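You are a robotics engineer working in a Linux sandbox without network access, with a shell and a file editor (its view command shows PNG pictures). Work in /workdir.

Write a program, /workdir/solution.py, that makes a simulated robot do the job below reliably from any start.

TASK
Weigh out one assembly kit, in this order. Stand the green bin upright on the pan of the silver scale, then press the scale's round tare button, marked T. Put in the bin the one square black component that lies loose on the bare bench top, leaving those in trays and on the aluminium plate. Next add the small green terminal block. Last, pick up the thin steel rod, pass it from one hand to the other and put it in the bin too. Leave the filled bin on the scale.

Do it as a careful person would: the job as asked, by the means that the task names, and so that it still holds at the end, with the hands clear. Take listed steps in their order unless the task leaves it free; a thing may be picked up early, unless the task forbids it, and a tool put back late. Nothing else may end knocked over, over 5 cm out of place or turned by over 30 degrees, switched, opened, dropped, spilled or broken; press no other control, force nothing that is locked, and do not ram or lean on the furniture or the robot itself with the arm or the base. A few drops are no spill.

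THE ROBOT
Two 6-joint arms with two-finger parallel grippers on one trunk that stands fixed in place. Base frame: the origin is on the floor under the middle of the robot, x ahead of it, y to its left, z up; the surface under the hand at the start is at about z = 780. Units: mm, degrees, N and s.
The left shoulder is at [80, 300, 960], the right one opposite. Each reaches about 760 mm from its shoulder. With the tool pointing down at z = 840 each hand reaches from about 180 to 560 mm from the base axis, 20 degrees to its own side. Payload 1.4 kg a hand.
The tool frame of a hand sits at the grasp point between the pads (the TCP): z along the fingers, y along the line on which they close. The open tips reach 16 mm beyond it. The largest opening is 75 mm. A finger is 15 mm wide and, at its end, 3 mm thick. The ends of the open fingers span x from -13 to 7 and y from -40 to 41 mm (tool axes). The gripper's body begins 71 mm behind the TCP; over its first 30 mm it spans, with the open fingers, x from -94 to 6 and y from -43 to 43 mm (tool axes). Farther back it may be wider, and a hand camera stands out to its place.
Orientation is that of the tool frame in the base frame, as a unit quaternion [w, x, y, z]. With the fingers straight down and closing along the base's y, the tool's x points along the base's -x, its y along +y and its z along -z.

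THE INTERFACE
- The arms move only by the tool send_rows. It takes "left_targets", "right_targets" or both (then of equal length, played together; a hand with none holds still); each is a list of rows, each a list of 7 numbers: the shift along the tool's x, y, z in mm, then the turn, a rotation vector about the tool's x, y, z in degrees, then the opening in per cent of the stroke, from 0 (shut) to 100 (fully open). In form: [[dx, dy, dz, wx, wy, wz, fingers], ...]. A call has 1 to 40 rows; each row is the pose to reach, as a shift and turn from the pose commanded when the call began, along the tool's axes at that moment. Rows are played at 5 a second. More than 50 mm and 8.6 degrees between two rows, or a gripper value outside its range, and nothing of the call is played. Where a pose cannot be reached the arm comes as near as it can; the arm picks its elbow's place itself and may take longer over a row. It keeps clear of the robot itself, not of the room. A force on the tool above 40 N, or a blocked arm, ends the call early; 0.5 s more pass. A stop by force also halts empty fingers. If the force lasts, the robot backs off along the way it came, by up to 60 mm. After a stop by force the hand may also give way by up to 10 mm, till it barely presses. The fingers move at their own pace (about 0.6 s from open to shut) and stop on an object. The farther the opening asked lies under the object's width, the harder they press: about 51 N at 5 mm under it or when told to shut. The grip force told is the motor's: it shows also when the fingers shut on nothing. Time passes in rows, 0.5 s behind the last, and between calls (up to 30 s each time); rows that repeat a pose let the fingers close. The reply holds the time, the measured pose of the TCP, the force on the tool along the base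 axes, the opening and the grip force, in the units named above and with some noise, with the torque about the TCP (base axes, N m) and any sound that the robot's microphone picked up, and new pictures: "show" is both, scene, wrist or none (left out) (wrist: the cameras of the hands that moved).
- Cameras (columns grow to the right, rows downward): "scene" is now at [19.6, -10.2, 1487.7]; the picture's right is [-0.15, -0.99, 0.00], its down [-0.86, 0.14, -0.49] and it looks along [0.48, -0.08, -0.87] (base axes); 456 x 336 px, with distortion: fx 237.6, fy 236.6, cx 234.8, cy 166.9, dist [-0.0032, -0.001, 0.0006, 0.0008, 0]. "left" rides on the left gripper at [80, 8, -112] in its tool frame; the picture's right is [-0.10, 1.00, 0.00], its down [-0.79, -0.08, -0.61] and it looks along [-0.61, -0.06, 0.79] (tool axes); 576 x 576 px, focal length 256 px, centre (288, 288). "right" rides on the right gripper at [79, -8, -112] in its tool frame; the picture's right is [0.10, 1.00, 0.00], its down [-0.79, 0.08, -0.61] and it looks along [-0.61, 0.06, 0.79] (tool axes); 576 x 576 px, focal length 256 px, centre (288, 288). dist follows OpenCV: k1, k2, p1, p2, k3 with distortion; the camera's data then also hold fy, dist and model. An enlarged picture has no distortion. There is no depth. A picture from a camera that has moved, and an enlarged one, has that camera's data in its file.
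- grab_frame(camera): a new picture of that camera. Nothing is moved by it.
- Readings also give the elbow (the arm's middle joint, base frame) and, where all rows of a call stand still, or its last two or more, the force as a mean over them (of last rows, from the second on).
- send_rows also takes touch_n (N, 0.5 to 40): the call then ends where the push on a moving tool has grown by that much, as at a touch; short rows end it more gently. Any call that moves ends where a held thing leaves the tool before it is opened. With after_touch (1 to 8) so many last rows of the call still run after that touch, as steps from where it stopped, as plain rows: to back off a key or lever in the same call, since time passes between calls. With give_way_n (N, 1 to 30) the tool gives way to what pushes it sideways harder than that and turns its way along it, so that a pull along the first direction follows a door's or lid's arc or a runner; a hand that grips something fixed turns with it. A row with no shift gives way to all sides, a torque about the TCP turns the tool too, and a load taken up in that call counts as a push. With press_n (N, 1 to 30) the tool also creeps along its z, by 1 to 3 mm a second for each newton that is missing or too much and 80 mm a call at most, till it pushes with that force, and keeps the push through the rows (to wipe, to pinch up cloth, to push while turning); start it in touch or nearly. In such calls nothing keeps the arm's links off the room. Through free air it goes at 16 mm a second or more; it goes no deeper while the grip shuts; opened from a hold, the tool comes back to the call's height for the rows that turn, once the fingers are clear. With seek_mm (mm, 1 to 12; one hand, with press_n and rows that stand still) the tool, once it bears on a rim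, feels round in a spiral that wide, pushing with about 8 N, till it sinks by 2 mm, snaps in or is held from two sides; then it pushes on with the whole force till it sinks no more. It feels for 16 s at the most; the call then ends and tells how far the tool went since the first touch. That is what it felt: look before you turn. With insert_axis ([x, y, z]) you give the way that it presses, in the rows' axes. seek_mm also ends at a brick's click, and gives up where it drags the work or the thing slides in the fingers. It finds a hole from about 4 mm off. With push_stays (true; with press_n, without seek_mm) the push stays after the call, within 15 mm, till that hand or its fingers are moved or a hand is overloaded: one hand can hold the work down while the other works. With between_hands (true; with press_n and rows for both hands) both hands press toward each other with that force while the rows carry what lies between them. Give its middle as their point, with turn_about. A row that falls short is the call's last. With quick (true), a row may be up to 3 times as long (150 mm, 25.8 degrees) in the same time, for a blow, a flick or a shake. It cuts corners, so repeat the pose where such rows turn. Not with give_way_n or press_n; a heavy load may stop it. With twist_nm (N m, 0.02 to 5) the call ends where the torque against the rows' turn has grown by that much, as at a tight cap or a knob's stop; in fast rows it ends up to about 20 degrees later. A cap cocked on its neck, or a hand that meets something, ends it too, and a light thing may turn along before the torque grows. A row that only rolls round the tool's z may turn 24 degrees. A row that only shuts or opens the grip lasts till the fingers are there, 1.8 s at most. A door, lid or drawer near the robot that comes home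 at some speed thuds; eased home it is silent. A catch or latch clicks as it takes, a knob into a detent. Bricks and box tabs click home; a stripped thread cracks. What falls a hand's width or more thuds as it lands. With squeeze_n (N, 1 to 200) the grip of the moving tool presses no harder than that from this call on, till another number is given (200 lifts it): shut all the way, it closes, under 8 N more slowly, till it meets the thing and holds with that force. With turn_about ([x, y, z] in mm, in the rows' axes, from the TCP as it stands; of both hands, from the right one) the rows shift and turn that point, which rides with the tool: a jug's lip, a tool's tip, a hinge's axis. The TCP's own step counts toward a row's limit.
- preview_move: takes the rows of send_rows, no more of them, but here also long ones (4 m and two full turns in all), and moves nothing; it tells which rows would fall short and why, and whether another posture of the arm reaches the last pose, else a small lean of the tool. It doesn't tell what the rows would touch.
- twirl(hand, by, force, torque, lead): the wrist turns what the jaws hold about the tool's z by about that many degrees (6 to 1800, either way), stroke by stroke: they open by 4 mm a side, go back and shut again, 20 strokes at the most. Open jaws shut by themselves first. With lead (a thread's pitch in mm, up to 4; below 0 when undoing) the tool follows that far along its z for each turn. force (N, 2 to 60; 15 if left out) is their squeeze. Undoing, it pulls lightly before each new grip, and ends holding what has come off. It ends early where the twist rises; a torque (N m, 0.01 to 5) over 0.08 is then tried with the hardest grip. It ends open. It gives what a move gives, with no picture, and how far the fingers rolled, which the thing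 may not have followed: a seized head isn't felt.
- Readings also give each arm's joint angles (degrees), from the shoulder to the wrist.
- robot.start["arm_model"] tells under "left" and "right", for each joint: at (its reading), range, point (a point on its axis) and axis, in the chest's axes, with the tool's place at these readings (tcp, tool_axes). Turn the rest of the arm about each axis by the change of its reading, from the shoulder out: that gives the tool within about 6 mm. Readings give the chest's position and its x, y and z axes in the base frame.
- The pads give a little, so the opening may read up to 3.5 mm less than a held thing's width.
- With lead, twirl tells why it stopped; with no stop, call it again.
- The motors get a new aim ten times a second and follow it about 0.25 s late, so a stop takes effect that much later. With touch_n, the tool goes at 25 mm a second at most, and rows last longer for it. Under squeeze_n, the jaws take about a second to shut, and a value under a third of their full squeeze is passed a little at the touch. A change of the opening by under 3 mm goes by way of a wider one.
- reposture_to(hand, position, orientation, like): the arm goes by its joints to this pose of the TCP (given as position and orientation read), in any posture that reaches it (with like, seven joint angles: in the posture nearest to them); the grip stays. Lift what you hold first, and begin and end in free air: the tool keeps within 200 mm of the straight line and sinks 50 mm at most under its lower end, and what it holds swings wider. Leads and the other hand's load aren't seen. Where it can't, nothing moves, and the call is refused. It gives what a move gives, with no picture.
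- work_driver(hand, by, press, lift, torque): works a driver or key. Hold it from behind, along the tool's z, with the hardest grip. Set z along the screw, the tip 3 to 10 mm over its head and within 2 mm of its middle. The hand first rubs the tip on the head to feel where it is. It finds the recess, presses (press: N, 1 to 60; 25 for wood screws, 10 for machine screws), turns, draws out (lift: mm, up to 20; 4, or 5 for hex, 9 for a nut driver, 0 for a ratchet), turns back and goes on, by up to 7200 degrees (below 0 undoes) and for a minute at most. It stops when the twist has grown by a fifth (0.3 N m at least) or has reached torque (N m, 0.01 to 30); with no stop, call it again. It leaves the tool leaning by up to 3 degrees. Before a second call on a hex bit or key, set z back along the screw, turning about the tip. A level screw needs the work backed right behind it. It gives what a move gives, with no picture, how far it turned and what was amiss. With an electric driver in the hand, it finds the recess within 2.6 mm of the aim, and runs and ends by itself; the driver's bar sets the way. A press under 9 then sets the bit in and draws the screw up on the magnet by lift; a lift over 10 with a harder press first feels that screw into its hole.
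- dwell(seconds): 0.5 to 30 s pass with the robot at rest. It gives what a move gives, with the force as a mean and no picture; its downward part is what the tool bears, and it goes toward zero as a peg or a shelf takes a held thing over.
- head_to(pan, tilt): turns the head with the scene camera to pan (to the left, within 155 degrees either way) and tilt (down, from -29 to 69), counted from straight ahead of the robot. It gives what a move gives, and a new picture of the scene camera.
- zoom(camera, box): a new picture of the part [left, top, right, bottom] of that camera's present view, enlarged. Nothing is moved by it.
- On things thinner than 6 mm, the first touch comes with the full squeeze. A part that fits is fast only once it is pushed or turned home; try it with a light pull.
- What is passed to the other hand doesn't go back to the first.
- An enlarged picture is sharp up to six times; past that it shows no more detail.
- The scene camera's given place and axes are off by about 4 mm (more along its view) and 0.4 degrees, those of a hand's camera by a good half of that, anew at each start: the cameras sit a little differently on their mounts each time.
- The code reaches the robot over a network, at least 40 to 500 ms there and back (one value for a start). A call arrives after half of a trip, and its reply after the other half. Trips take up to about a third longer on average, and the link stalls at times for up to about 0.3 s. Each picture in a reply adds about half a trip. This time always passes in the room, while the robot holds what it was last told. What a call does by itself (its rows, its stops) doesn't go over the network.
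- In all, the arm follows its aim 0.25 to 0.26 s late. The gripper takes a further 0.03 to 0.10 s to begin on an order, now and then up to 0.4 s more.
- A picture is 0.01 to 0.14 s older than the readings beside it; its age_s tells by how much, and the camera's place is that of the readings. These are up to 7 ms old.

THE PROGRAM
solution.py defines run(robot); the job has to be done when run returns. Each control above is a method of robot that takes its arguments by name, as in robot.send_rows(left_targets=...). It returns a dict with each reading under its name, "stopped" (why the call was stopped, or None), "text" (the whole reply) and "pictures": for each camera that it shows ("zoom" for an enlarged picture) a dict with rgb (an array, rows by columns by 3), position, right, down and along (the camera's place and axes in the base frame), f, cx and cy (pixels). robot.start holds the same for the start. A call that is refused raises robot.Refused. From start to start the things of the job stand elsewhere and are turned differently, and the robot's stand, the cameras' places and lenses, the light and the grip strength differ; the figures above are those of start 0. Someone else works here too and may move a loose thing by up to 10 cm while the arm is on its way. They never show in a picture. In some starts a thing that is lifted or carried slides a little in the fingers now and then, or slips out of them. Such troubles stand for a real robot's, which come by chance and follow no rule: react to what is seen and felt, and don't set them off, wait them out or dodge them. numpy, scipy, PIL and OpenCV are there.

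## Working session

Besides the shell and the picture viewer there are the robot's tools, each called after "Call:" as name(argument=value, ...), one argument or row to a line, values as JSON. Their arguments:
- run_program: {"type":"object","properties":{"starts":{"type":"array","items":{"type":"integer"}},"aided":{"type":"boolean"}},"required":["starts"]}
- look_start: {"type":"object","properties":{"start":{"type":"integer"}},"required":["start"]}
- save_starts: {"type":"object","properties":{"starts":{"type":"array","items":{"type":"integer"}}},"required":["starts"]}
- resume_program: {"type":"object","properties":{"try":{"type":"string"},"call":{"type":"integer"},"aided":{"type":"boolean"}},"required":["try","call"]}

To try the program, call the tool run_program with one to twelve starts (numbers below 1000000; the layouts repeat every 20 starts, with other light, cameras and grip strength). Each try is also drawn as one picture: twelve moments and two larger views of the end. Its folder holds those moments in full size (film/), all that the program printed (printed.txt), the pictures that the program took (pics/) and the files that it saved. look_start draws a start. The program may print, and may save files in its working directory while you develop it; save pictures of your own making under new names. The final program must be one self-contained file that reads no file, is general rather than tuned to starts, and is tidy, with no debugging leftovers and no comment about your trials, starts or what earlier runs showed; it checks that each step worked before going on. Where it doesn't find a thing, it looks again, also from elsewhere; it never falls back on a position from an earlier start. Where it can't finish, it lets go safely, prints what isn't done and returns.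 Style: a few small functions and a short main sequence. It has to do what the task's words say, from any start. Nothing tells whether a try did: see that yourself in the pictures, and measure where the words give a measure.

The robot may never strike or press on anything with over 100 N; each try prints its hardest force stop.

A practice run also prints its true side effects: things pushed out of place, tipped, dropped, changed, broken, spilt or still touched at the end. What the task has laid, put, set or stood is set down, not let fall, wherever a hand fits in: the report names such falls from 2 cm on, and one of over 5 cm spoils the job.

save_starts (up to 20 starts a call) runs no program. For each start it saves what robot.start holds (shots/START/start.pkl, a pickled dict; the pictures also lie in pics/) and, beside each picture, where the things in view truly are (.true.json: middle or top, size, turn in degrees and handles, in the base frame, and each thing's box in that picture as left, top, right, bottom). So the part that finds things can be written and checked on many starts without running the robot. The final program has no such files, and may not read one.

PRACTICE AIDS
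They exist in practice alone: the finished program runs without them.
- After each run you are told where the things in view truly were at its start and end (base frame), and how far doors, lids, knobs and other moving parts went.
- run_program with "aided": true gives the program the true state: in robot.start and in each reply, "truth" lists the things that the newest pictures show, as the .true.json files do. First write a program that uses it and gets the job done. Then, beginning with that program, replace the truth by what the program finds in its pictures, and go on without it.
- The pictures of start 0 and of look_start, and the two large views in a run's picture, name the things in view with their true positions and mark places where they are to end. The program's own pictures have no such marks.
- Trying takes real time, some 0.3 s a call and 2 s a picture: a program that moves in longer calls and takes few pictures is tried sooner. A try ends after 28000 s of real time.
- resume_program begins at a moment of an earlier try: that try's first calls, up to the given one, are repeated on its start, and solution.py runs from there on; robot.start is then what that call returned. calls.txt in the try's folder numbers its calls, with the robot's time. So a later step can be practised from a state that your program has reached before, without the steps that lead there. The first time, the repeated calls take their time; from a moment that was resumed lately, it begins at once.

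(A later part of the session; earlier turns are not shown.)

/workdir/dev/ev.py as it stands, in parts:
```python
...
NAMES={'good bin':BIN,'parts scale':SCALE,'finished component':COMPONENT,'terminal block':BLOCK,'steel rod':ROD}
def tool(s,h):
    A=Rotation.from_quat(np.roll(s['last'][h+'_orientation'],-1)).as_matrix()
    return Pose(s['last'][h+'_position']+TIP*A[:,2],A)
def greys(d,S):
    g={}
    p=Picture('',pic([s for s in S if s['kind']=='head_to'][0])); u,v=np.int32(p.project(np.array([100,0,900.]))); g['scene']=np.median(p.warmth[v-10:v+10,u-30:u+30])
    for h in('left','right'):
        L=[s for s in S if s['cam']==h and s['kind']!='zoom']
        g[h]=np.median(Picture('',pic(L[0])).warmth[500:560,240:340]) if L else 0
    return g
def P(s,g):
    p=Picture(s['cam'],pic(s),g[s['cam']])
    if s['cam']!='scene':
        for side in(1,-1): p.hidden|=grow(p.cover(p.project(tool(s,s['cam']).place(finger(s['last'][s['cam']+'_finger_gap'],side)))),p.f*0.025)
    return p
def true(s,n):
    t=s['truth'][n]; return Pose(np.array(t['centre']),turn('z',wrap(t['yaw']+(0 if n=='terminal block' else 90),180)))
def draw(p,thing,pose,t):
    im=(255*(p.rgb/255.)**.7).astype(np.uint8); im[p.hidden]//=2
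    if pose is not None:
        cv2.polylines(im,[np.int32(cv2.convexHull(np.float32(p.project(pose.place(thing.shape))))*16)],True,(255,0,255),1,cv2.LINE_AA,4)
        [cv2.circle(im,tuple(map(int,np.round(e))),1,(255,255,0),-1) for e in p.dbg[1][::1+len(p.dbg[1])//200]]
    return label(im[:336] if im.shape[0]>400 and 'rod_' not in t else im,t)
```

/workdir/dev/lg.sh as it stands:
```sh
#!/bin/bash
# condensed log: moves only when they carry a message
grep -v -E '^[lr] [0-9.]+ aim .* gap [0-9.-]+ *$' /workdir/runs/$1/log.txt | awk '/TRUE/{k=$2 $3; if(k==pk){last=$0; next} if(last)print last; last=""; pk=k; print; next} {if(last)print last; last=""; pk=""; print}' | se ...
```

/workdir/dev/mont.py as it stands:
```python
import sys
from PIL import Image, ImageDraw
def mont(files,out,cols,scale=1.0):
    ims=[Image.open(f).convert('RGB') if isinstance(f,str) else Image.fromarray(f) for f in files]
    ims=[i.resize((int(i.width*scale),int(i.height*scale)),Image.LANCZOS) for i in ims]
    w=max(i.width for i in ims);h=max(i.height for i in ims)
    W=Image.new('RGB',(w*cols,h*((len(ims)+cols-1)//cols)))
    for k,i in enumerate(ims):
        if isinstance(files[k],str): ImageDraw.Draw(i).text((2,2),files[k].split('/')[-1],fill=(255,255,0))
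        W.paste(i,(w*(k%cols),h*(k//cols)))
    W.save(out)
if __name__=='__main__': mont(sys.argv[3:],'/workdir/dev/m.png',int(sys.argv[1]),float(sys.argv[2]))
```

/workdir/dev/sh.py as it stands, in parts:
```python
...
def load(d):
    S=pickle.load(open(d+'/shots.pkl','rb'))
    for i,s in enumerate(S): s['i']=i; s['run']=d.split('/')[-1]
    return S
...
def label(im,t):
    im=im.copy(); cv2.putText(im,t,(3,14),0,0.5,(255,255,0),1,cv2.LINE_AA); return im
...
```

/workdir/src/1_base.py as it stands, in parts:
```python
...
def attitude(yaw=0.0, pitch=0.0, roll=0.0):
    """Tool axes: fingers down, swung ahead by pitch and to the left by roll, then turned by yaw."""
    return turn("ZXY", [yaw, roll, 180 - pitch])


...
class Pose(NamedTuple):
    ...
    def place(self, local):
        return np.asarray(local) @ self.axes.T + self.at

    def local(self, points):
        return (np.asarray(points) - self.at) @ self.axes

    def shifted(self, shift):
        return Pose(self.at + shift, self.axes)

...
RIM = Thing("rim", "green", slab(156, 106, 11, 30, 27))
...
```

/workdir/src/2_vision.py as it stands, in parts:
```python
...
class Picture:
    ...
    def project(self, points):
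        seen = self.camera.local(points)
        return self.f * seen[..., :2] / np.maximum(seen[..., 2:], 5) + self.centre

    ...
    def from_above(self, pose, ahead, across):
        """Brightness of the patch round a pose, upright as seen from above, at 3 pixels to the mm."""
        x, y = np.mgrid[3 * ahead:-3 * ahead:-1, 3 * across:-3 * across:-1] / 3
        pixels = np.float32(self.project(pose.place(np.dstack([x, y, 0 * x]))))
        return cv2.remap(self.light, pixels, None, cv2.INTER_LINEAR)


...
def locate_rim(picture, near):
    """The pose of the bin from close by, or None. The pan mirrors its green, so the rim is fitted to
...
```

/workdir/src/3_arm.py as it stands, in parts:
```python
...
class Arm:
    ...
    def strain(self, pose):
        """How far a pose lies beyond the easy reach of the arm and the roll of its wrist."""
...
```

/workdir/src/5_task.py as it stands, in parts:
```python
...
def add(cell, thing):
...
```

```bash
cd /workdir && ls runs; cat dev/sh.py; dev/lg.sh 008_start2 170 | sed -n '1,140p'
```

```text
002_start22
003_start0
004_start0
005_start7
006_start1
006_start10
006_start16
006_start3
006_start5
006_start6
007_start10
007_start16
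007_start3
007_start5
007_start6
007_start7
008_start11
008_start12
008_start13
008_start2
008_start3
008_start4
008_start5
008_start7
008_start8
008_start9
import sys,pickle,cv2,glob,numpy as np
sys.path.insert(0,'/workdir/dev')
from mont import mont
def load(d):
    S=pickle.load(open(d+'/shots.pkl','rb'))
    for i,s in enumerate(S): s['i']=i; s['run']=d.split('/')[-1]
    return S
def pic(s): return {**s['pic'],'rgb':cv2.imdecode(s['pic']['rgb'],1)}
def label(im,t):
    im=im.copy(); cv2.putText(im,t,(3,14),0,0.5,(255,255,0),1,cv2.LINE_AA); return im
if __name__=='__main__':
    S=load('/workdir/runs/'+sys.argv[1])
    ims=[]
    for i in sys.argv[2:]:
        s=S[int(i)]; im=pic(s)['rgb'][:430]; im=cv2.resize(im,(456,int(im.shape[0]*456/im.shape[1])),interpolation=cv2.INTER_AREA)
        ims.append(label(im,f"{i} {s['tag']} {s['cam']}"))
    mont(ims,'/workdir/dev/m.png',min(4,len(ims)))
 #0STEP stand_bin
 #1 LOC scale scene [516.8 55.4 789. ] 0.2 d [116.8 235.4 -0. ] m0.98 c4
 #2 LOC scale scene [517.2 55.4 789. ] 0.2 [0.1 -0. ] d [0.4 -0. -0. ] m0.98 c7
 #3 LOC green bin scene None
 #4 LOC green bin scene [496.9 254.5 810. ] 0.5 d [96.9 74.5 -0. ] m0.99 c2
 #5 LOC green bin scene [497.6 254.5 810. ] 0.2 d [0.7 -0. -0. ] m0.99 c3
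 #6 LOC rim [508.9 245.7 818.5] 0.9 [-2.4 3.5] d [11.3 -8.8 8.5] [18 18 19 139 158]
 #7 LOC rim [508.9 244.3 818.4] 0.9 [-2.7 3.5] d [1.2 -3.2 0. ] [6 6 6 6 6]
 LOWERED 0 [0.7 0.4 0.1]
 TRUE good bin [501.0 246.0 813.0] -91.0 4
 TRUE good bin [541.0 56.0 835.0] -90.0 8
 LOWERED 2 [1. -0.5 12. ]
 TRUE good bin [541.0 59.0 828.0] -91.0 0
STEP stand_bin
 #8 LOC scale scene [517.5 55.4 789. ] 0.1 d [0.3 0. -0. ] m0.97 c6
 #9 LOC scale scene [517.4 55.4 789. ] 0.2 [0.1 -0. ] d [-0.1 -0.1 -0. ] m0.97 c9
 #10 LOC green bin scene [552.6 66. 810. ] -0.8 d [54.9 -188.5 0. ] m0.98 c10
 #11 LOC green bin scene [537.5 64.1 828. ] -0.9 d [-15.1 -1.8 -0. ] m0.99 c3
STEP tare
 #12
 #13 LOC button 3.33 19.33 0.7
 #14 LOC button -0.33 -1.33 0.56
r 47.8 aim [437.8 18. 808.3] err [-5. -0.3 -3.2] [-0.9 0.8 -0.1] F [3.4 6.7 0.4] gap 0.0 [heard: click] 
 LOWERED 2 [-1.9 -0.1 3.1]
 TRUE parts scale tare button [434.0 -5.0 799.0] None None
 #15 DISPLAY 0.77
STEP add black component
 #16
 #17 LOC black component scene None
 #18 LOC black component scene [358.1 214.5 783. ] 1.7 d [-41.9 34.5 -0. ] m0.82 c6
 #19 LOC black component scene [358.3 214.5 783. ] -0.2 d [0.2 0.1 -0. ] m0.90 c7
 #20 LOC black component left [363.9 200.2 783. ] 3.6 d [5.6 -14.4 -0. ] m0.90 c15
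 #21 LOC black component left [362.4 198.6 783. ] 2.0 d [-1.5 -1.6 -0. ] m0.88 c25
 LOWERED 2 [-1.6 0.6 2.4]
 #22 LOC black component left [361.9 200.8 783. ] 4.4 d [-0.5 2.2 -0. ] m0.90 c23
 TRUE finished component [360.0 206.0 783.0] -91.0 0
 SPOT Spotx=-36 y=0 lift=0 yaw=np.int640 pitch=15 roll=0
 TRUE finished component [358.0 206.0 890.0] -91.0 1
 TRUE finished component [495.0 74.0 883.0] -94.0 15
 #23 LOC rim [546. 46.3 837.5] 0.7 [-0.8 4.7] d [8.5 -17.9 9.5] [15 15 17 130 140]
 TRUE finished component [501.0 60.0 874.0] -92.0 15
 #24 LOC rim [546.7 45.4 836.5] 0.8 [-1.1 4.9] d [1.2 -3.3 -1. ] [10 10 10 10 12]
 TRUE finished component [504.0 57.0 880.0] -92.0 16
 TRUE finished component [506.0 56.0 812.0] -92.0 16
 LOWERED 2 [1.4 -1.7 5.7]
 TRUE finished component [504.0 57.0 814.0] -92.0 16
 TRUE finished component [506.0 57.0 805.0] -93.0 0
 #25 DISPLAY 0.66
STEP add terminal block
 #26
 #27 LOC terminal block scene [565.4 -103.2 787. ] -89.5 d [165.4 76.8 0. ] m0.81 c3
 #28 LOC terminal block scene [565.2 -103.6 787. ] -89.1 d [-0.1 -0.3 0. ] m0.89 c6
 #29 LOC terminal block right [586.1 -99. 787. ] -86.9 d [20.8 4.5 0. ] m0.93 c35
 #30 LOC terminal block right [584.6 -102.4 787.1] -87.5 d [-1.4 -3.3 0. ] m0.91 c46
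 LOWERED 2 [0.4 -0.1 8.5]
 #31 LOC terminal block right [583.3 -102.2 787.1] -87.6 d [-1.3 0.1 0. ] m0.92 c48
 SPOT Spotx=24 y=16 lift=0 yaw=np.int6460 pitch=40 roll=-10
 TRUE terminal block [553.0 -116.0 879.0] -90.0 2
 TRUE terminal block [545.0 -118.0 866.0] -90.0 5
r 114.8 aim [591.2 -100.7 911.6] err [-24.1 -7.2 -46. ] [-2.6 7.3 0.1] F [10.6 4.5 1.1] gap 31.0 [stops so far: 1 the hardest at 40 N stopped in row 3 right hand: the for
 SHORT
 TRUE terminal block [563.0 57.0 908.0] -34.0 21
r 117.5 aim [561.8 79.8 895. ] err [4.8 -0.2 19.6] [1.2 -1.8 -0.6] F [6.2 4.6 1.4] gap 31.0 [stops so far: 1 the hardest at 40 N] 
 TRUE terminal block [557.0 52.0 887.0] -33.0 18
r 118.3 aim [561.8 79.8 888. ] err [2.3 -2. 12.9] [0.5 -0.8 -0.5] F [-1.4 -1.6 0.9] gap 31.0 [stops so far: 1 the hardest at 40 N] 
 TRUE terminal block [555.0 54.0 873.0] -33.0 17
r 119.3 aim [559.5 81.8 875.1] err [3. -2.2 11.3] [0.6 -0.9 -0.6] F [-2.8 -2.1 1.5] gap 31.0 [stops so far: 1 the hardest at 40 N] 
 #32 LOC rim [540.8 87. 827.1] 3.0 [-3.2 2.3] d [3.3 22.9 -0.9] [55 55 150 160 181]
 TRUE terminal block [553.0 77.0 853.0] -29.0 17
r 121.2 aim [559.3 107.7 861.8] err [3.7 -2.1 9. ] [0.3 -0.9 -0.6] F [-0.6 -0.7 -1.7] gap 31.0 [stops so far: 1 the hardest at 40 N] 
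 #33 LOC rim [542.8 79.4 833.5] 6.0 [-0.6 5.8] d [3.7 -8.8 6.4] [46 52 53 53 61]
 TRUE terminal block [552.0 79.0 858.0] -25.0 17
r 122.5 aim [561. 102.9 870.3] err [0.3 2. 2.2] [0.2 -0.7 -0.3] F [-5.1 -2.7 -1.3] gap 31.0 [stops so far: 1 the hardest at 40 N] 
 #34 LOC rim [550.7 70.5 842.8] 5.2 [-1. 4.6] d [8.2 -12. 9.5] [41 42 45 49 53]
 TRUE terminal block [553.0 59.0 864.0] -26.0 15
r 124.5 aim [572.3 89. 886.5] err [-3.5 -1.8 -2.3] [-0.8 0.4 0. ] F [-2.6 -1.2 -1.3] gap 31.0 [stops so far: 1 the hardest at 40 N] 
MISSED the right hand does not come to rest over its target
 TRUE terminal block [543.0 52.0 864.0] -26.0 13
r 125.2 aim [568.8 87.1 895. ] err [-6.9 -4.3 -13.6] [-1.4 1.9 -0. ] F [-18.8 -14. -6.4] gap 31.0 [stops so far: 1 the hardest at 40 N] 
 TRUE terminal block [550.0 56.0 867.0] -26.0 15
r 126.2 aim [575.7 91.5 908.6] err [-17.1 -11.6 -50.4] [-4.4 5.7 -0. ] F [-6.9 -5.2 -7.2] gap 31.0 [stops so far: 1 the hardest at 40 N] 
 SHORT
 TRUE terminal block [571.0 70.0 942.0] -27.0 26
r 127.6 aim [568.8 87.1 895. ] err [12. 8.3 50.1] [3.9 -5.8 -0. ] F [0. 0.3 -2.4] gap 31.0 [stops so far: 1 the hardest at 40 N] 
 SHORT
 TRUE terminal block [547.0 -116.0 873.0] -90.0 4
r 130.6 aim [584.9 -102.6 895. ] err [2.7 3.4 8.8] [1.2 -0.9 0.7] F [-4.5 -0.6 0.9] gap 31.0 [stops so far: 1 the hardest at 40 N] 
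 TRUE terminal block [580.0 -103.0 817.0] -90.0 2
r 131.9 aim [584.9 -102.6 819. ] err [-5.5 0.5 -18.9] [-0.4 2.9 0.5] F [14.8 6. -2.3] gap 31.0 [stops so far: 1 the hardest at 40 N] 
 TRUE terminal block [581.0 -106.0 837.0] -90.0 4
r 132.9 aim [590.4 -103.1 837.9] err [5.1 3.8 3.1] [0.6 -0.4 0.4] F [11. 4.4 1.5] gap 31.0 [stops so far: 1 the hardest at 40 N] 
 TRUE terminal block [569.0 -110.0 824.0] -90.0 1
r 134.1 aim [579.8 -106.4 815.9] err [4.5 3. 11.5] [0.9 -1.2 0.3] F [-3.7 -1.6 -0.4] gap 31.0 [stops so far: 1 the hardest at 40 N] 
 TRUE terminal block [569.0 -110.0 809.0] -90.0 0
r 135.2 aim [580.4 -105.6 799.9] err [3.8 2.9 11.1] [0.9 -0.9 0.3] F [-14.4 -5.4 -0.5] gap 31.0 [stops so far: 1 the hardest at 40 N] 
 TRUE terminal block [571.0 -110.0 796.0] -90.0 0
r 136.1 aim [581.1 -105.5 790.9] err [4.9 4. 9.1] [0.9 -0.9 0.3] F [9.8 3.6 -0.5] gap 31.0 [stops so far: 1 the hardest at 40 N] 
 TRUE terminal block [567.0 -111.0 789.0] -90.0 1
r 136.8 aim [580. -106.6 786.9] err [2.9 3.1 4.7] [0.7 -0.3 0.2] F [4.2 2.1 0.2] gap 31.0 [stops so far: 1 the hardest at 40 N] 
 TRUE terminal block [570.0 -110.0 787.0] -90.0 0
r 137.6 aim [582. -105.7 782.9] err [3.9 3.2 7.7] [0.7 -0.5 0.2] F [8.4 3.9 1.4] gap 31.0 [stops so far: 1 the hardest at 40 N] 
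r 138.4 aim [582. -105.7 778.9] err [3.6 2.8 11. ] [0.7 -0.4 0.2] F [3.6 1.9 3.6] gap 31.0 [stops so far: 1 the hardest at 40 N] 
 LOWERED 2 [0.6 -0.3 0.9]
r 139.2 aim [582. -105.7 783.9] err [3.8 2.7 6.8] [0.7 -0.4 0.2] F [2.7 2.4 -0.2] gap 31.0 [stops so far: 1 the hardest at 40 N] 
r 140.5 aim [582. -105.7 783.9] err [3.4 3. 7.2] [0.7 -0.4 0.2] F [-4.7 -1.7 0. ] gap 39.8 [stops so far: 1 the hardest at 40 N] 
r 142.7 aim [585.3 -102.7 895. ] err [4.8 2.2 11.2] [1.1 -1.5 0.1] F [-4.2 -1.3 1. ] gap 39.8 [stops so far: 1 the hardest at 40 N] 
r 143.9 aim [580.6 -104.9 883.8] err [-1.5 0.7 1.2] [0.4 0.3 0.2] F [-30. -12.6 -8.8] gap 39.8 [stops so far: 1 the hardest at 40 N] 
r 144.8 aim [586.8 -103.4 893.8] err [-28.4 -8.7 -46.2] [-2.7 9. 0.3] F [8.7 3.6 0. ] gap 39.8 [stops so far: 2 the hardest at 40 N stopped in row 2 right hand: the force
 SHORT
r 148.3 aim [270. -430. 980.] err [6.2 -3.8 3.4] [-0.3 -2.6 -0.1] F [4.3 -0.7 3.5] gap 39.8 [stops so far: 2 the hardest at 40 N] 
STEP add terminal block
 #35
 #36 LOC terminal block scene [565.9 -103.9 787. ] -89.3 d [0.7 -0.3 0. ] m0.84 c5
 #37 LOC terminal block scene [565.2 -103.2 787. ] -89.9 d [-0.7 0.6 0. ] m0.88 c5
r 152.3 aim [565.2 -103.2 895. ] err [3.6 -1.5 13.2] [0.7 -2. 0.4] F [-13. -5. -4.2] gap 59.9 [stops so far: 2 the hardest at 40 N] 
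r 153.7 aim [565.2 -103.2 816. ] err [7. 1. 17.1] [0.9 -2.1 0.2] F [2.7 1.2 1.6] gap 59.9 [stops so far: 2 the hardest at 40 N] 
r 154.8 aim [558.2 -104.2 798.9] err [8.9 1. 19. ] [1. -2.6 -0. ] F [-3.3 -1.8 2. ] gap 59.9 [stops so far: 2 the hardest at 40 N] 
r 155.5 aim [556.3 -104.2 797. ] err [7.7 -0.4 16. ] [0.8 -2.2 -0.3] F [-5.1 -2. 0.8] gap 59.9 [stops so far: 2 the hardest at 40 N] 
 #38 LOC terminal block right [585. -98.5 787. ] -87.0 d [19.9 4.7 0. ] m0.90 c35
r 156.9 aim [577.3 -98.2 794. ] err [6.7 0.5 16.7] [0.6 -2.2 -0.5] F [-15.1 -6.3 0.1] gap 59.9 [stops so far: 2 the hardest at 40 N] 
 #39 LOC terminal block right [583.8 -101.6 787.1] -87.2 d [-1.2 -3.1 0. ] m0.89 c46
r 157.9 aim [577.1 -102. 793.4] err [5.7 3.2 11.8] [0.1 -1.8 -0.2] F [2.1 1.8 0. ] gap 59.9 [stops so far: 2 the hardest at 40 N] 
r 158.9 aim [578.1 -104.8 782.8] err [4.5 2.6 7.5] [0.1 -1.1 -0.1] F [6.3 3.4 1.7] gap 59.9 [stops so far: 2 the hardest at 40 N] 
r 159.6 aim [579.3 -104.1 778.8] err [3.3 1.8 11.3] [0.2 -0.7 -0. ] F [2.8 2.2 1.5] gap 59.9 [stops so far: 2 the hardest at 40 N] 
r 160.4 aim [579.3 -104.1 774.8] err [3.4 1.8 15.1] [0.2 -0.8 -0. ] F [7.5 3. 2.9] gap 59.9 [stops so far: 2 the hardest at 40 N] 
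 LOWERED 2 [-1.1 -0.8 9.8]
r 161.2 aim [579.3 -104.1 779.8] err [3.2 2. 10.6] [0.2 -0.8 -0. ] F [6.6 2.5 0.9] gap 59.9 [stops so far: 2 the hardest at 40 N] 
 #40 LOC terminal block right [586.6 -101. 787.1] -87.0 d [2.8 0.6 0. ] m0.90 c50
MISSED the terminal block is not between the fingers
r 163.7 aim [582.5 -102.2 895. ] err [5.5 2.6 18. ] [1. -2.9 -0. ] F [-8.9 -4.6 -1.5] gap 59.9 [stops so far: 2 the hardest at 40 N] 
r 164.8 aim [577. -104.7 877. ] err [3.3 1.8 14.1] [0.7 -2.1 0. ] F [-7.3 -3.1 -0.8] gap 59.9 [stops so far: 2 the hardest at 40 N] 
r 166.0 aim [579.2 -103.9 880.9] err [-13.7 -4.3 -15. ] [-1.4 3.4 0.1] F [7.9 3.2 0.4] gap 59.9 [stops so far: 3 the hardest at 40 N stopped in row 1 right hand: the forc
r 169.8 aim [270. -430. 980.] err [4.1 -3.7 -0.4] [0. -1.9 -0.3] F [2.9 -1.7 1.1] gap 59.9 [stops so far: 3 the hardest at 40 N] 
STEP add terminal block
 #41
 #42 LOC terminal block scene [565.8 -103.9 787. ] -90.7 d [0.7 -0.7 0. ] m0.85 c5
 #43 LOC terminal block scene [565.2 -103.3 787. ] -90.0 d [-0.6 0.6 0. ] m0.87 c6
r 173.8 aim [565.2 -103.3 895. ] err [2.6 -0.3 10.7] [0.8 -1.6 0.4] F [-12.2 -6.1 -4.2] gap 59.9 [stops so far: 3 the hardest at 40 N] 
r 175.2 aim [565.2 -103.3 816. ] err [7.6 1.5 18.2] [1.1 -2.2 0.4] F [1.5 0.3 2.1] gap 59.9 [stops so far: 3 the hardest at 40 N] 
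r 176.2 aim [557.6 -104.8 797.9] err [8.4 1.1 16.5] [1. -2.5 -0. ] F [-5.4 -2.9 0.1] gap 59.9 [stops so far: 3 the hardest at 40 N] 
```

```bash
cd /workdir && grep -n "PIC 28" runs/008_start2/log.txt; awk '/PIC 28 /,/PIC 33 /' runs/008_start2/log.txt | cut -c1-170; cat dev/plan.py
```

```text
157:   PIC 28 call 100 find terminal block scene
   PIC 28 call 100 find terminal block scene
   LOC terminal block scene (array([ 565.2, -103.6,  787. ]), np.float64(-89.1), array([-0., -0.]), 'd', array([-0.1, -0.3,  0. ]), 'm0.89 c6')
r 98.7 aim [ 565.2 -103.6  895. ] err [-1.3 -0.4  1.8] [ 0.3 -0.   0.3] F [-11.3  -6.8  -2.6] gap 60.0  
r 100.1 aim [ 565.2 -103.6  816. ] err [ 0.3 -0.3  2.5] [0.1 0.1 0.2] F [3.7 1.3 1.6] gap 60.0  
r 100.8 aim [ 564.9 -103.3  813.5] err [ 0.3 -0.6  2.8] [0.2 0.2 0.4] F [1.9 0.1 1.9] gap 60.0  
   PIC 29 call 104 pick terminal block right
   LOC terminal block right (array([586.1, -99. , 787. ]), np.float64(-86.9), array([-0., -0.]), 'd', array([20.8,  4.5,  0. ]), 'm0.93 c35')
r 102.2 aim [585.8 -98.4 807.2] err [0.8 0.6 4.6] [ 0.4 -0.7 -0.4] F [-10.2  -3.4  -1.4] gap 60.0  
   PIC 30 call 106 pick terminal block right
   LOC terminal block right (array([ 584.6, -102.4,  787.1]), np.float64(-87.5), array([-0., -0.]), 'd', array([-1.4, -3.3,  0. ]), 'm0.91 c46')
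r 103.2 aim [ 583.8 -103.   805.4] err [1.6 2.1 4.9] [ 0.3 -0.8 -0.1] F [6.8 3.5 0.9] gap 60.0  
r 104.2 aim [ 583.  -104.5  792.3] err [1.6 1.6 6.7] [ 0.2 -0.7  0.1] F [-0.7 -0.6  1.7] gap 60.0  
r 104.9 aim [ 583.  -103.9  784.8] err [1.7 1.2 7.8] [ 0.2 -0.7  0. ] F [-4.  -2.   0.6] gap 60.0  
r 105.7 aim [ 582.9 -103.6  780.6] err [2.  1.5 9.1] [ 0.1 -0.8 -0. ] F [-0.6  0.5  2.5] gap 60.0  
r 106.5 aim [ 582.7 -103.8  776.6] err [ 2.2  1.5 12.7] [ 0.2 -0.9 -0. ] F [-6.5 -1.5  2.4] gap 60.0  
r 107.2 aim [ 582.7 -103.8  772.6] err [ 2.4  1.3 16. ] [ 0.2 -0.9 -0. ] F [-2.7 -0.8  4.3] gap 60.0  
   LOWERED 2 [ 0.4 -0.1  8.5]
r 108.0 aim [ 582.7 -103.8  777.6] err [ 2.2  1.3 11.5] [ 0.2 -0.9 -0. ] F [-6.5 -2.6  1.7] gap 60.0  
   PIC 31 call 114 pick terminal block right
   LOC terminal block right (array([ 583.3, -102.2,  787.1]), np.float64(-87.6), array([-0., -0.]), 'd', array([-1.3,  0.1,  0. ]), 'm0.92 c48')
r 109.6 aim [ 582.7 -103.8  777.6] err [ 2.3  1.2 11.4] [ 0.2 -0.8 -0. ] F [-6.  -1.3  3.2] gap 31.0  
   SPOT Spot(x=24, y=16, lift=0, yaw=np.int64(60), pitch=40, roll=-10)
   TRUE terminal block [553.0, -116.0, 879.0] -90.0 2
r 112.7 aim [ 584.9 -102.6  895. ] err [1.9 0.8 8.6] [ 0.4 -1.3 -0. ] F [-4.8 -1.4 -0.8] gap 31.0  
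   TRUE terminal block [539.0, -121.0, 846.0] -90.0 8
r 113.6 aim [ 583.  -103.4  886.4] err [ -6.3  -1.9 -16.6] [-0.9  2.  -0. ] F [ 9.   3.5 -1.4] gap 31.0  
   TRUE terminal block [545.0, -118.0, 866.0] -90.0 5
r 114.8 aim [ 591.2 -100.7  911.6] err [-24.1  -7.2 -46. ] [-2.6  7.3  0.1] F [10.6  4.5  1.1] gap 31.0 ['stops so far: 1, the hardest at 40 N', 'stopped in row 3 (right 
   SHORT
   TRUE terminal block [563.0, 57.0, 908.0] -34.0 21
r 117.5 aim [561.8  79.8 895. ] err [ 4.8 -0.2 19.6] [ 1.2 -1.8 -0.6] F [6.2 4.6 1.4] gap 31.0 ['stops so far: 1, the hardest at 40 N'] 
   TRUE terminal block [557.0, 52.0, 887.0] -33.0 18
r 118.3 aim [561.8  79.8 888. ] err [ 2.3 -2.  12.9] [ 0.5 -0.8 -0.5] F [-1.4 -1.6  0.9] gap 31.0 ['stops so far: 1, the hardest at 40 N'] 
   TRUE terminal block [555.0, 54.0, 873.0] -33.0 17
r 119.3 aim [559.5  81.8 875.1] err [ 3.  -2.2 11.3] [ 0.6 -0.9 -0.6] F [-2.8 -2.1  1.5] gap 31.0 ['stops so far: 1, the hardest at 40 N'] 
   PIC 32 call 122 put terminal block right
   LOC rim [540.8  87.  827.1] 3.0 [-3.2  2.3] d [ 3.3 22.9 -0.9] [ 55  55 150 160 181]
   TRUE terminal block [553.0, 77.0, 853.0] -29.0 17
r 121.2 aim [559.3 107.7 861.8] err [ 3.7 -2.1  9. ] [ 0.3 -0.9 -0.6] F [-0.6 -0.7 -1.7] gap 31.0 ['stops so far: 1, the hardest at 40 N'] 
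   PIC 33 call 124 put terminal block right
from ev import *
class A(Arm):
    def __init__(s,name,side): s.name,s.side=name,side; s.shoulder=np.array([60.,300*side,960])
class C(Cell):
    def __init__(s): s.arms=A('left',1),A('right',-1); s.seen={}; s.spots=[]
def d(p): 
    e=Rotation.from_matrix(p.axes).as_euler('ZXY',degrees=True); return '%s y%.0f p%.0f r%.0f'%(np.int32(np.round(p.at)),e[0],wrap(180-e[2]),e[1])
import json
pans=sorted({tuple(t['top'][:2]) for i in range(20) for t in (lambda j: j['things'] if isinstance(j,dict) else j)(json.load(open(glob.glob(f'/workdir/shots/{i}/**/*scene*.true.json',recursive=True)[0]))) if t['name']=='parts scale pan'})
for pan in pans:
    c=C(); P0=np.array([*pan,0.]); L,R=c.arms
    c.seen[SCALE]=Pose(P0+[-18,0,789]); start=Pose(P0+[-38,200,810]); c.seen[BIN]=c.seen[SCALE]@ON_PAN
    c.seen[COMPONENT]=Pose(P0+[-178,160,783]); c.seen[BLOCK]=Pose(P0+[32,-160,787],turn('z',90)); c.seen[ROD]=Pose(P0+[-128,-170,783])
    a,g=plan_bin_grip(c,start,c.seen[BIN]); o=[pan,'bin',a.name,d(g)]
    for th,a in((COMPONENT,L),(BLOCK,R),(ROD,R)):
        g,w=plan_grip(c,a,th); t0=time.time(); a2=L if th is ROD else a; s=plan_spot(c,a2,th,w); c.spots.append(s); s=s.pose
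        o+=['|',d(c.seen[th]@g).split(']')[1],'->',d(s),'s%.0f a%.0f'%(a2.strain((c.seen[BIN]@s).shifted(70*UP)),awkwardness(a2,c.seen[BIN]@s,hand(w+8),[(c.seen[BIN] @ wall, half) for wall, half in WALLS]))]
    print(*o)
```

```bash
cd /workdir/dev && python3 plan.py 2>&1 | cut -c1-260
```

```text
(388.0, -100.0) bin left [ 0 49  0] y-0 p20 r0 |  y-0 p-20 r0 -> [-36   0 -24] y-0 p15 r0 s0 a4 |  y-0 p0 r0 -> [ 24   0 -24] y-0 p15 r0 s0 a14 |  y-0 p0 r0 -> [  0   0 -24] y-30 p20 r0 s0 a9
(438.0, -50.0) bin left [ 0 49  0] y-0 p20 r0 |  y-0 p0 r0 -> [-36   0 -24] y-0 p15 r0 s0 a4 |  y-0 p0 r0 -> [ 24   0 -24] y-0 p15 r0 s0 a14 |  y-0 p0 r0 -> [  0   0 -24] y-30 p20 r0 s0 a9
(438.0, 0.0) bin left [ 0 49  0] y-0 p20 r0 |  y-0 p0 r0 -> [-36   0 -24] y-0 p10 r0 s0 a3 |  y-0 p0 r0 -> [ 24   0 -24] y-0 p15 r0 s0 a14 |  y-0 p0 r0 -> [  0   0 -24] y-30 p15 r0 s0 a5
(488.0, -100.0) bin right [  0 -49   0] y-0 p24 r0 |  y-0 p0 r0 -> [-24 -16 -24] y-0 p30 r-10 s0 a35 |  y-0 p4 r0 -> [ 24   0 -24] y-0 p15 r0 s0 a14 |  y-0 p0 r0 -> [  0   0 -24] y-30 p35 r10 s0 a35
(488.0, 0.0) bin left [ 0 49  0] y-0 p20 r0 |  y-0 p0 r0 -> [-36   0 -24] y-0 p15 r0 s0 a4 |  y-0 p8 r0 -> [ 24   0 -24] y-0 p25 r0 s0 a24 |  y-0 p0 r0 -> [  0   0 -24] y-30 p20 r0 s0 a9
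(488.0, 50.0) bin left [ 0 49  0] y-0 p20 r0 |  y-0 p0 r0 -> [-36   0 -24] y-0 p10 r0 s0 a3 |  y-0 p12 r0 -> [ 36   8 -17] y60 p35 r-10 s0 a19 |  y-0 p0 r0 -> [  0   0 -24] y-30 p15 r0 s0 a5
(538.0, -50.0) bin left [ 0 49  0] y-0 p36 r0 |  y-0 p0 r0 -> [-24 -16 -24] y-0 p30 r-10 s0 a35 |  y-0 p16 r0 -> [ 36   8 -17] y20 p30 r0 s0 a24 |  y-0 p0 r0 -> [  0   0 -24] y-30 p35 r10 s0 a35
(538.0, 0.0) bin left [ 0 49  0] y-0 p28 r0 |  y-0 p0 r0 -> [-36 -16 -24] y-0 p20 r-10 s0 a22 |  y-0 p20 r0 -> [ 36   8 -17] y60 p35 r-10 s0 a19 |  y-0 p0 r0 -> [  0   0 -24] y-30 p30 r10 s0 a17
(538.0, 50.0) bin left [ 0 49  0] y-0 p20 r0 |  y-0 p0 r0 -> [-36 -16 -24] y-0 p15 r-10 s0 a17 |  y-0 p24 r0 -> [ 12   8 -17] y60 p35 r-10 s0 a19 |  y-0 p0 r0 -> [  0   0 -24] y-30 p25 r10 s0 a14
(538.0, 100.0) bin left [ 0 49  0] y-0 p20 r0 |  y-0 p0 r0 -> [-36   0 -24] y-0 p10 r0 s0 a4 |  y-0 p28 r0 -> [ 24  16 -17] y60 p45 r-10 s0 a44 |  y-0 p0 r0 -> [  0   0 -24] y-30 p20 r0 s0 a9
```

```bash
cd /workdir/dev && cat > t6.py <<'E'
from ev import *
class A(Arm):
    def __init__(s,name,side): s.name,s.side=name,side; s.shoulder=np.array([60.,300*side,960])
arms={'left':A('left',1),'right':A('right',-1)}
import ev
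ev.REACH=0
print(arms['right'].strain(Pose(np.array([585,-102.6,895]),attitude(2.5,24))),arms['right'].strain(Pose(np.array([565,-103.6,895]),attitude(0,24))))
R=[]
for d in sorted(glob.glob('/workdir/runs/00[78]*')):
    for s in load(d):
        h=s['cam']
        if h in arms and s['kind']=='grab_frame':
            R.append((arms[h].strain(tool(s,h)),s['last'][h+'_joint angles'] if h+'_joint angles' in s['last'] else None,d[-10:],s['tag'],tool(s,h).at))
R.sort(key=lambda r:-r[0])
for r in R[:40:2]+R[40:140:12]: print('%.0f'%r[0],*r[1:])
E
python3 t6.py
```

```text
515.426045941508 498.950376214
511 [37.5, 65.7, 0.0, 30.1, 44.7, 78.7, -28.5] 008_start2 put terminal block [561.5 104.4 880.5]
509 [38.2, 65.1, 0.0, 33.6, 41.2, 81.6, -25.5] 008_start2 put terminal block [563.  105.6 870.8]
507 [29.5, 58.5, 0.0, 35.5, 73.3, 97.5, 29.5] 008_start2 put black component [507.9  49.6 881.1]
501 [49.3, 57.3, 0.0, 42.2, 51.5, 118.9, 41.4] 07_start10 put black component [ 488.9 -102.3  888.7]
500 [36.6, 54.4, 0.0, 43.0, 57.7, 107.1, 32.5] 08_start13 put terminal block [527.2   8.4 894.1]
498 [49.3, 57.1, 0.0, 44.0, 49.8, 118.9, 41.3] 07_start10 put black component [ 488.9 -103.1  882.6]
498 [23.0, 53.0, 0.0, 44.6, 72.9, 93.9, 22.6] 07_start16 put black component [503.7 106.4 886.2]
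497 [21.8, 62.6, 0.0, 45.1, 49.5, 97.7, 17.9] 008_start2 pick terminal block [590.3 -99.2 811.4]
497 [36.2, 53.8, 0.0, 45.5, 65.1, 102.0, 35.4] 007_start6 put terminal block [487.2  -4.  878.3]
497 [38.5, 55.5, 0.0, 45.6, 45.1, 104.1, 36.9] 008_start7 put black component [543.7 -61.2 887.8]
496 [28.2, 52.0, 0.0, 45.8, 68.8, 96.6, 26.1] 008_start2 put black component [501.4  65.4 889. ]
496 [39.6, 52.1, 0.0, 45.8, 77.0, 104.2, 69.6] 008_start9 put steel rod [438.8  -6.7 887.6]
496 [36.4, 52.3, 0.0, 45.8, 69.8, 99.1, 35.4] 008_start9 put terminal block [463.5  -6.7 886.6]
495 [36.6, 56.7, 0.0, 46.4, 36.3, 82.9, -23.5] 008_start2 put terminal block [562.4  79.5 886.4]
495 [38.5, 52.1, 0.0, 46.8, 69.8, 99.0, 36.2] 007_start6 put black component [449.8  -6.2 883.7]
495 [35.9, 52.0, 0.0, 46.6, 65.3, 102.1, 35.4] 007_start6 put terminal block [485.9  -7.9 887.7]
495 [35.1, 53.0, 0.0, 46.8, 59.9, 91.1, 2.0] 007_start6 put steel rod [494.3  -3.3 880.7]
494 [40.3, 56.7, 0.0, 47.4, 30.6, 82.7, -21.0] 07_start16 put terminal block [548.2 123.7 893.2]
494 [30.8, 52.9, 0.0, 47.9, 62.6, 100.3, 29.1] 008_start7 put terminal block [511.6 -43.8 874.7]
492 [22.4, 60.9, 0.0, 48.6, 47.9, 98.2, 18.0] 008_start2 pick terminal block [584.  -97.7 810.7]
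492 [22.3, 60.5, 0.0, 49.2, 47.1, 98.0, 18.4] 008_start2 pick terminal block [585.6 -97.2 811.7]
489 [34.7, 51.6, 0.0, 50.9, 57.5, 92.4, 5.5] 08_start13 put steel rod [494.1   3.2 873.9]
487 [39.4, 53.4, 0.0, 52.5, 35.3, 103.3, 0.5] 008_start7 put steel rod [556.  -53.3 885.3]
486 [51.4, 48.5, 0.0, 53.3, 59.8, 97.1, 19.5] 008_start5 put steel rod [385.4 -94.8 886.9]
484 [16.6, 56.5, 0.0, 54.9, 68.4, 89.9, 100.6] 007_start3 pick terminal block [ 525.4 -115.3  815.8]
481 [65.9, 56.9, 0.0, 56.5, 26.5, 94.9, 69.7] 008_start5 pass [ 300.1 -299.2  854.3]
479 [5.1, 54.9, 0.0, 57.9, 62.9, 90.6, 5.8] 07_start10 pick terminal block [ 518.5 -256.4  812.6]
476 [15.9, 54.1, 0.0, 59.3, 59.3, 92.5, 16.6] 007_start6 pick terminal block [ 513.2 -165.7  812.3]
475 [10.7, 54.0, 0.0, 60.1, 45.3, 93.6, 9.4] 008_start7 pick terminal block [ 582.7 -205.5  814.6]
```

```bash
cd /workdir/dev && cat > t7.py <<'E'
from ev import *
N={'put black component':'finished component','put terminal block':'terminal block','put steel rod':'steel rod'}
for d in sorted(glob.glob('/workdir/runs/00[78]*')):
    o=[]; done=set()
    for s in load(d):
        h=s['cam']
        if s['tag'] in N and s['kind']=='grab_frame' and s['tag'] not in done:
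            done.add(s['tag']); n=N[s['tag']]
            o.append('%s %s'%(n[-5:],np.int32(np.round(np.array(s['truth'][n]['centre'])-tool(s,h).place((0,0,-NAMES[n].half[2]))))))
    print(d[-11:],*o)
E
python3 t7.py
```

```text
007_start10 onent [-1  1 -4] block [ 0  0 -1] l rod [-3 -1  5]
007_start16 onent [ 0  2 -1] block [1 6 2] l rod [-2  1  3]
/007_start3 onent [ 0 10 -2] block [-7  3  0]
/007_start5
/007_start6 onent [-3 -2 -1] block [ 8 -3 -5] l rod [-5 -2  6]
/007_start7
008_start11
008_start12
008_start13 onent [1 1 0] block [-2  1 -2] l rod [-1 -1  3]
/008_start2 onent [-6  9 -9] block [ -4 -22 -19]
/008_start3 onent [ 2 11 -2] block [-6  5  2] l rod [2 8 1]
/008_start4 onent [ 3 -5  1] block [ 3 -5 -7] l rod [-3 -7  4]
/008_start5 onent [ 3  6 -4] block [ 0 -1  1] l rod [2 4 2]
/008_start7 onent [-1  6 -7] block [-4 -8 -6] l rod [3 2 1]
/008_start8 onent [-3 -1  0] block [ 1 -7 -9] l rod [-5 -2  8]
/008_start9 onent [-2 -9 -1] block [ 0 -3 -2] l rod [ -6 -11   6]
```

```bash
cd /workdir/dev && cat t5.py; cat > r.py <<'E'
from ev import *
# r.py run:idx ... rim fits from the true pose (+offset)
ims=[];L={}
for a in sys.argv[1:]:
    r,i,*k=a.split(':'); d='/workdir/runs/'+r.replace('/','_start')
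    if d not in L: S=load(d); L[d]=S,greys(d,S)
    S,g=L[d]; s=S[int(i)]; p=P(s,g); T=true(s,'good bin')
    if k: T=T.shifted(eval(k[0]))
    q=locate_rim(p,T); print(a,q and q.at-T.at,p.dbg[0],np.degrees(p.fitted.axes[:2,2]))
    ims.append(draw(p,RIM,p.fitted,a+' rod_')[:400])
mont(ims,'/workdir/dev/m.png',min(3,len(ims)))
E
python3 r.py 008/2:32:0,15,10 008/2:33:0,15,10 008/2:34:0,15,10 && echo ok
```

```text
from ev import *
import ev
ims=[]; C=[]
for d in sorted(glob.glob('/workdir/runs/00[567]_*')):
    S=load(d); g=greys(d,S)
    for n,k in (('finished component','black component'),('terminal block',)*2,('steel rod',)*2):
        for s in [s for s in S if s['tag'] in(n+'_over','put '+k) and s['cam']!='scene'][:2]:
            t=tool(s,s['cam']); T=true(s,'good bin'); h=true(s,n).at
            if np.linalg.norm(h-t.at)>35: continue
            C.append((s,P(s,g),t,T,h,n))
def ev_(show,amp=8):
  E=[]; rs=np.random.RandomState(0); t0=time.time()
  for s,p,t,T,h,n in C:
    r=locate_rim(p,T.shifted([*rs.uniform(-amp,amp,2),0]))
    if not r: print('none',s['run'],s['i'],p.dbg[0]); continue
    held=t.place((0,0,{'f':-2.7,'t':-6,'s':-11}[n[0]]))
    e=r.local(held)-T.local(h); lat=e@T.axes.T@t.axes[:,1]
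    E.append([n[0]=='s',*e,lat,p.dbg[2]])
    if show and (p.dbg[2]>35 or n[0]!='s' and np.abs(e).max()>5): print(s['run'][2:].replace('_start','/'),s['i'],n[0],e,'%.1f'%lat,p.dbg[0]); ims.append(draw(p,RIM,p.fitted,'       '+s['run']+' %d'%s['i'])[:,80:500])
  E=np.array(E); a=E[E[:,0]==0]; print('mean',a[:,1:4].mean(0),'sd',a[:,1:4].std(0),'lat %.1f %.1f cost %.0f'%(E[:,4].mean(),E[:,4].std(),E[:,5].mean()),'%.2fs'%((time.time()-t0)/len(C)))
ev.VG=1; ev_(0)
ev.VG=1.12; ev_(1)
mont(ims[:10],'m.png',5,.72)
008/2:32:0,15,10 [2.1 2.8 4.5] [21 21 22 42 51] [-5.  -0.8]
008/2:33:0,15,10 [3.5 4.8 6. ] [ 17  38  49 142 177] [-5.2 -1.4]
008/2:34:0,15,10 [5.6 2.3 5.4] [ 15  52  64  67 156] [-5.2 -1.3]
ok
```

View /workdir/dev/m.png

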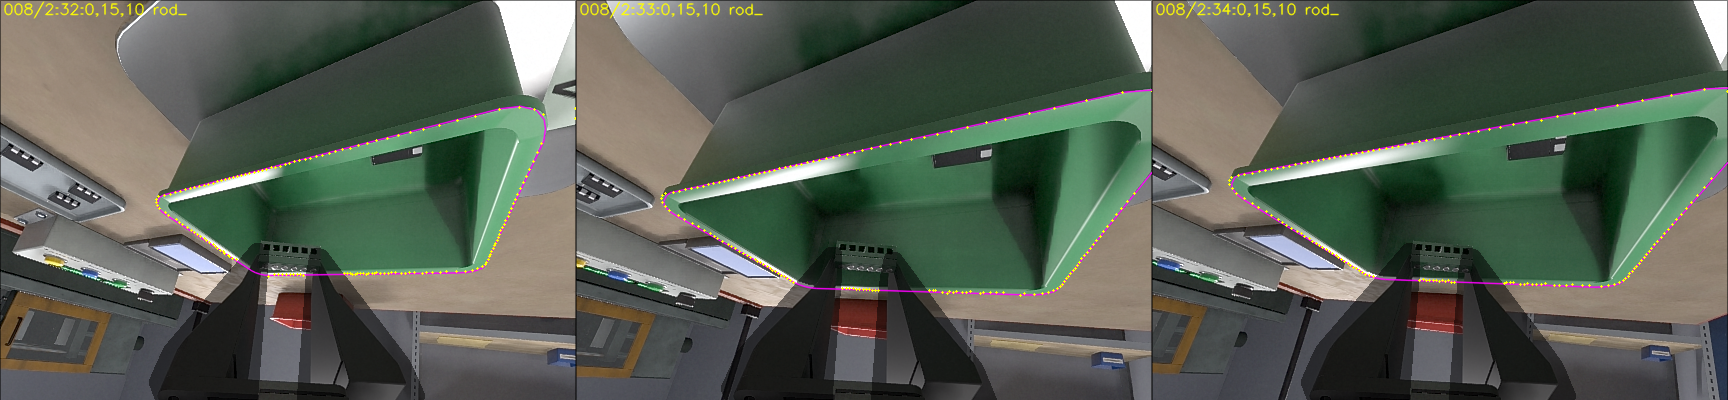

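```bash
cd /workdir/dev && cat > t8.py <<'E'
from ev import *
d='/workdir/runs/008_start2'; S=load(d); g=greys(d,S)
for i in (29,31,32,33,34):
    s=S[i]; p=P(s,g); t=tool(s,'right'); T=true(s,'good bin'); B=true(s,'terminal block')
    print(i,'tip',t.at,'z',t.axes[:,2]*10,'cam',p.camera.at,t.local(p.camera.at),'block',B.at,t.local(B.at),'px',p.project(t.at),p.project(B.at), s['last']['right_joint angles'])
    if i>31:
        q=locate_rim(p,T.shifted((0,15,10))); print('   fit',p.fitted.at,p.fitted.yaw,p.fitted.local(t.at),'true',T.at,T.local(B.at))
E
python3 t8.py
```

```text
29 tip [ 565.2 -103.9  816.4] z [ 4.1  0.1 -9.1] cam [ 441.3 -113.9  900.9] [  79.2   -7.4 -127.6] block [ 570. -110.  787.] [ 7.6 -6.2 28.7] px [286.9 261.4] [278.6 227.3] [22.4, 54.1, 0.0, 60.1, 43.3, 98.3, 19.8]
31 tip [ 584.8 -102.5  789.1] z [ 4.1  0.2 -9.1] cam [ 461.  -115.2  873. ] [  79.1   -7.3 -127.4] block [ 570. -110.  787.] [14.7 -6.9 -4.3] px [286.9 261.8] [276.7 241.7] [21.7, 61.3, 0.0, 52.8, 43.1, 97.7, 17.8]
32 tip [562.4  79.5 886.4] z [ 4.5  4.8 -7.5] cam [488.8 -42.8 933.2] [  79.4   -8.1 -127.3] block [555.  54. 873.] [28.9 -4.4 -5.6] px [287.7 262.4] [284.7 218.4] [36.6, 56.7, 0.0, 46.4, 36.3, 82.9, -23.5]
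   fit [545.7  77.2 842.6] 1.5609183141795782 [20.5  2.4 42.1] true [541.  59. 828.] [14.1 -4.8 45. ]
33 tip [563.  105.6 870.8] z [ 4.1  5.1 -7.6] cam [497.2 -21.3 917. ] [  80.8   -7.  -126.5] block [554.  77. 853.] [34.5 -1.7 -4.8] px [285.5 266. ] [288.3 211.4] [38.2, 65.1, 0.0, 33.6, 41.2, 81.6, -25.5]
   fit [547.2  79.5 844.2] 1.3669719251051995 [18.7 26.3 24.4] true [541.  59. 828.] [12.7 18.2 25. ]
34 tip [561.3 104.9 872.5] z [ 3.8  5.3 -7.6] cam [503.8 -25.5 920. ] [  79.5   -7.8 -127.3] block [552.  79. 858.] [30.5  0.7 -6.4] px [287.6 262.5] [294.9 217.1] [37.6, 65.2, 0.0, 32.9, 42.3, 78.9, -28.3]
   fit [549.4  77.  843.5] 1.1027383240882342 [15.1 28.3 27.1] true [541.  59. 828.] [10.6 20.2 30. ]
```

```bash
cd /workdir/dev && cat > b.py <<'E'
from ev import *
C=[]
for d in sorted(glob.glob('/workdir/runs/00[789]*')+glob.glob('/workdir/runs/01*')):
    S=load(d); g=greys(d,S)
    for s in [s for s in S if s['tag']=='button'][:3]:
        t=s['truth']['parts scale tare button']; C.append((s,P(s,g),Pose(np.array([*t['centre'][:2],801.]))))
if __name__=='__main__':
    ims=[]; seen={}
    for s,p,T in C:
        if seen.get(s['run'],0)>=2: continue
        seen[s['run']]=seen.get(s['run'],0)+1
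        a=p.from_above(T,45,45); a=np.uint8(np.clip((a-2.5)/3*255,0,255))
        ims.append(label(cv2.cvtColor(a,cv2.COLOR_GRAY2RGB),s['run'][2:].replace('_start','/')+':%d'%s['i']))
    mont(ims,'m.png',7,.9); print('ok')
E
python3 b.py
```

```text
ok
```

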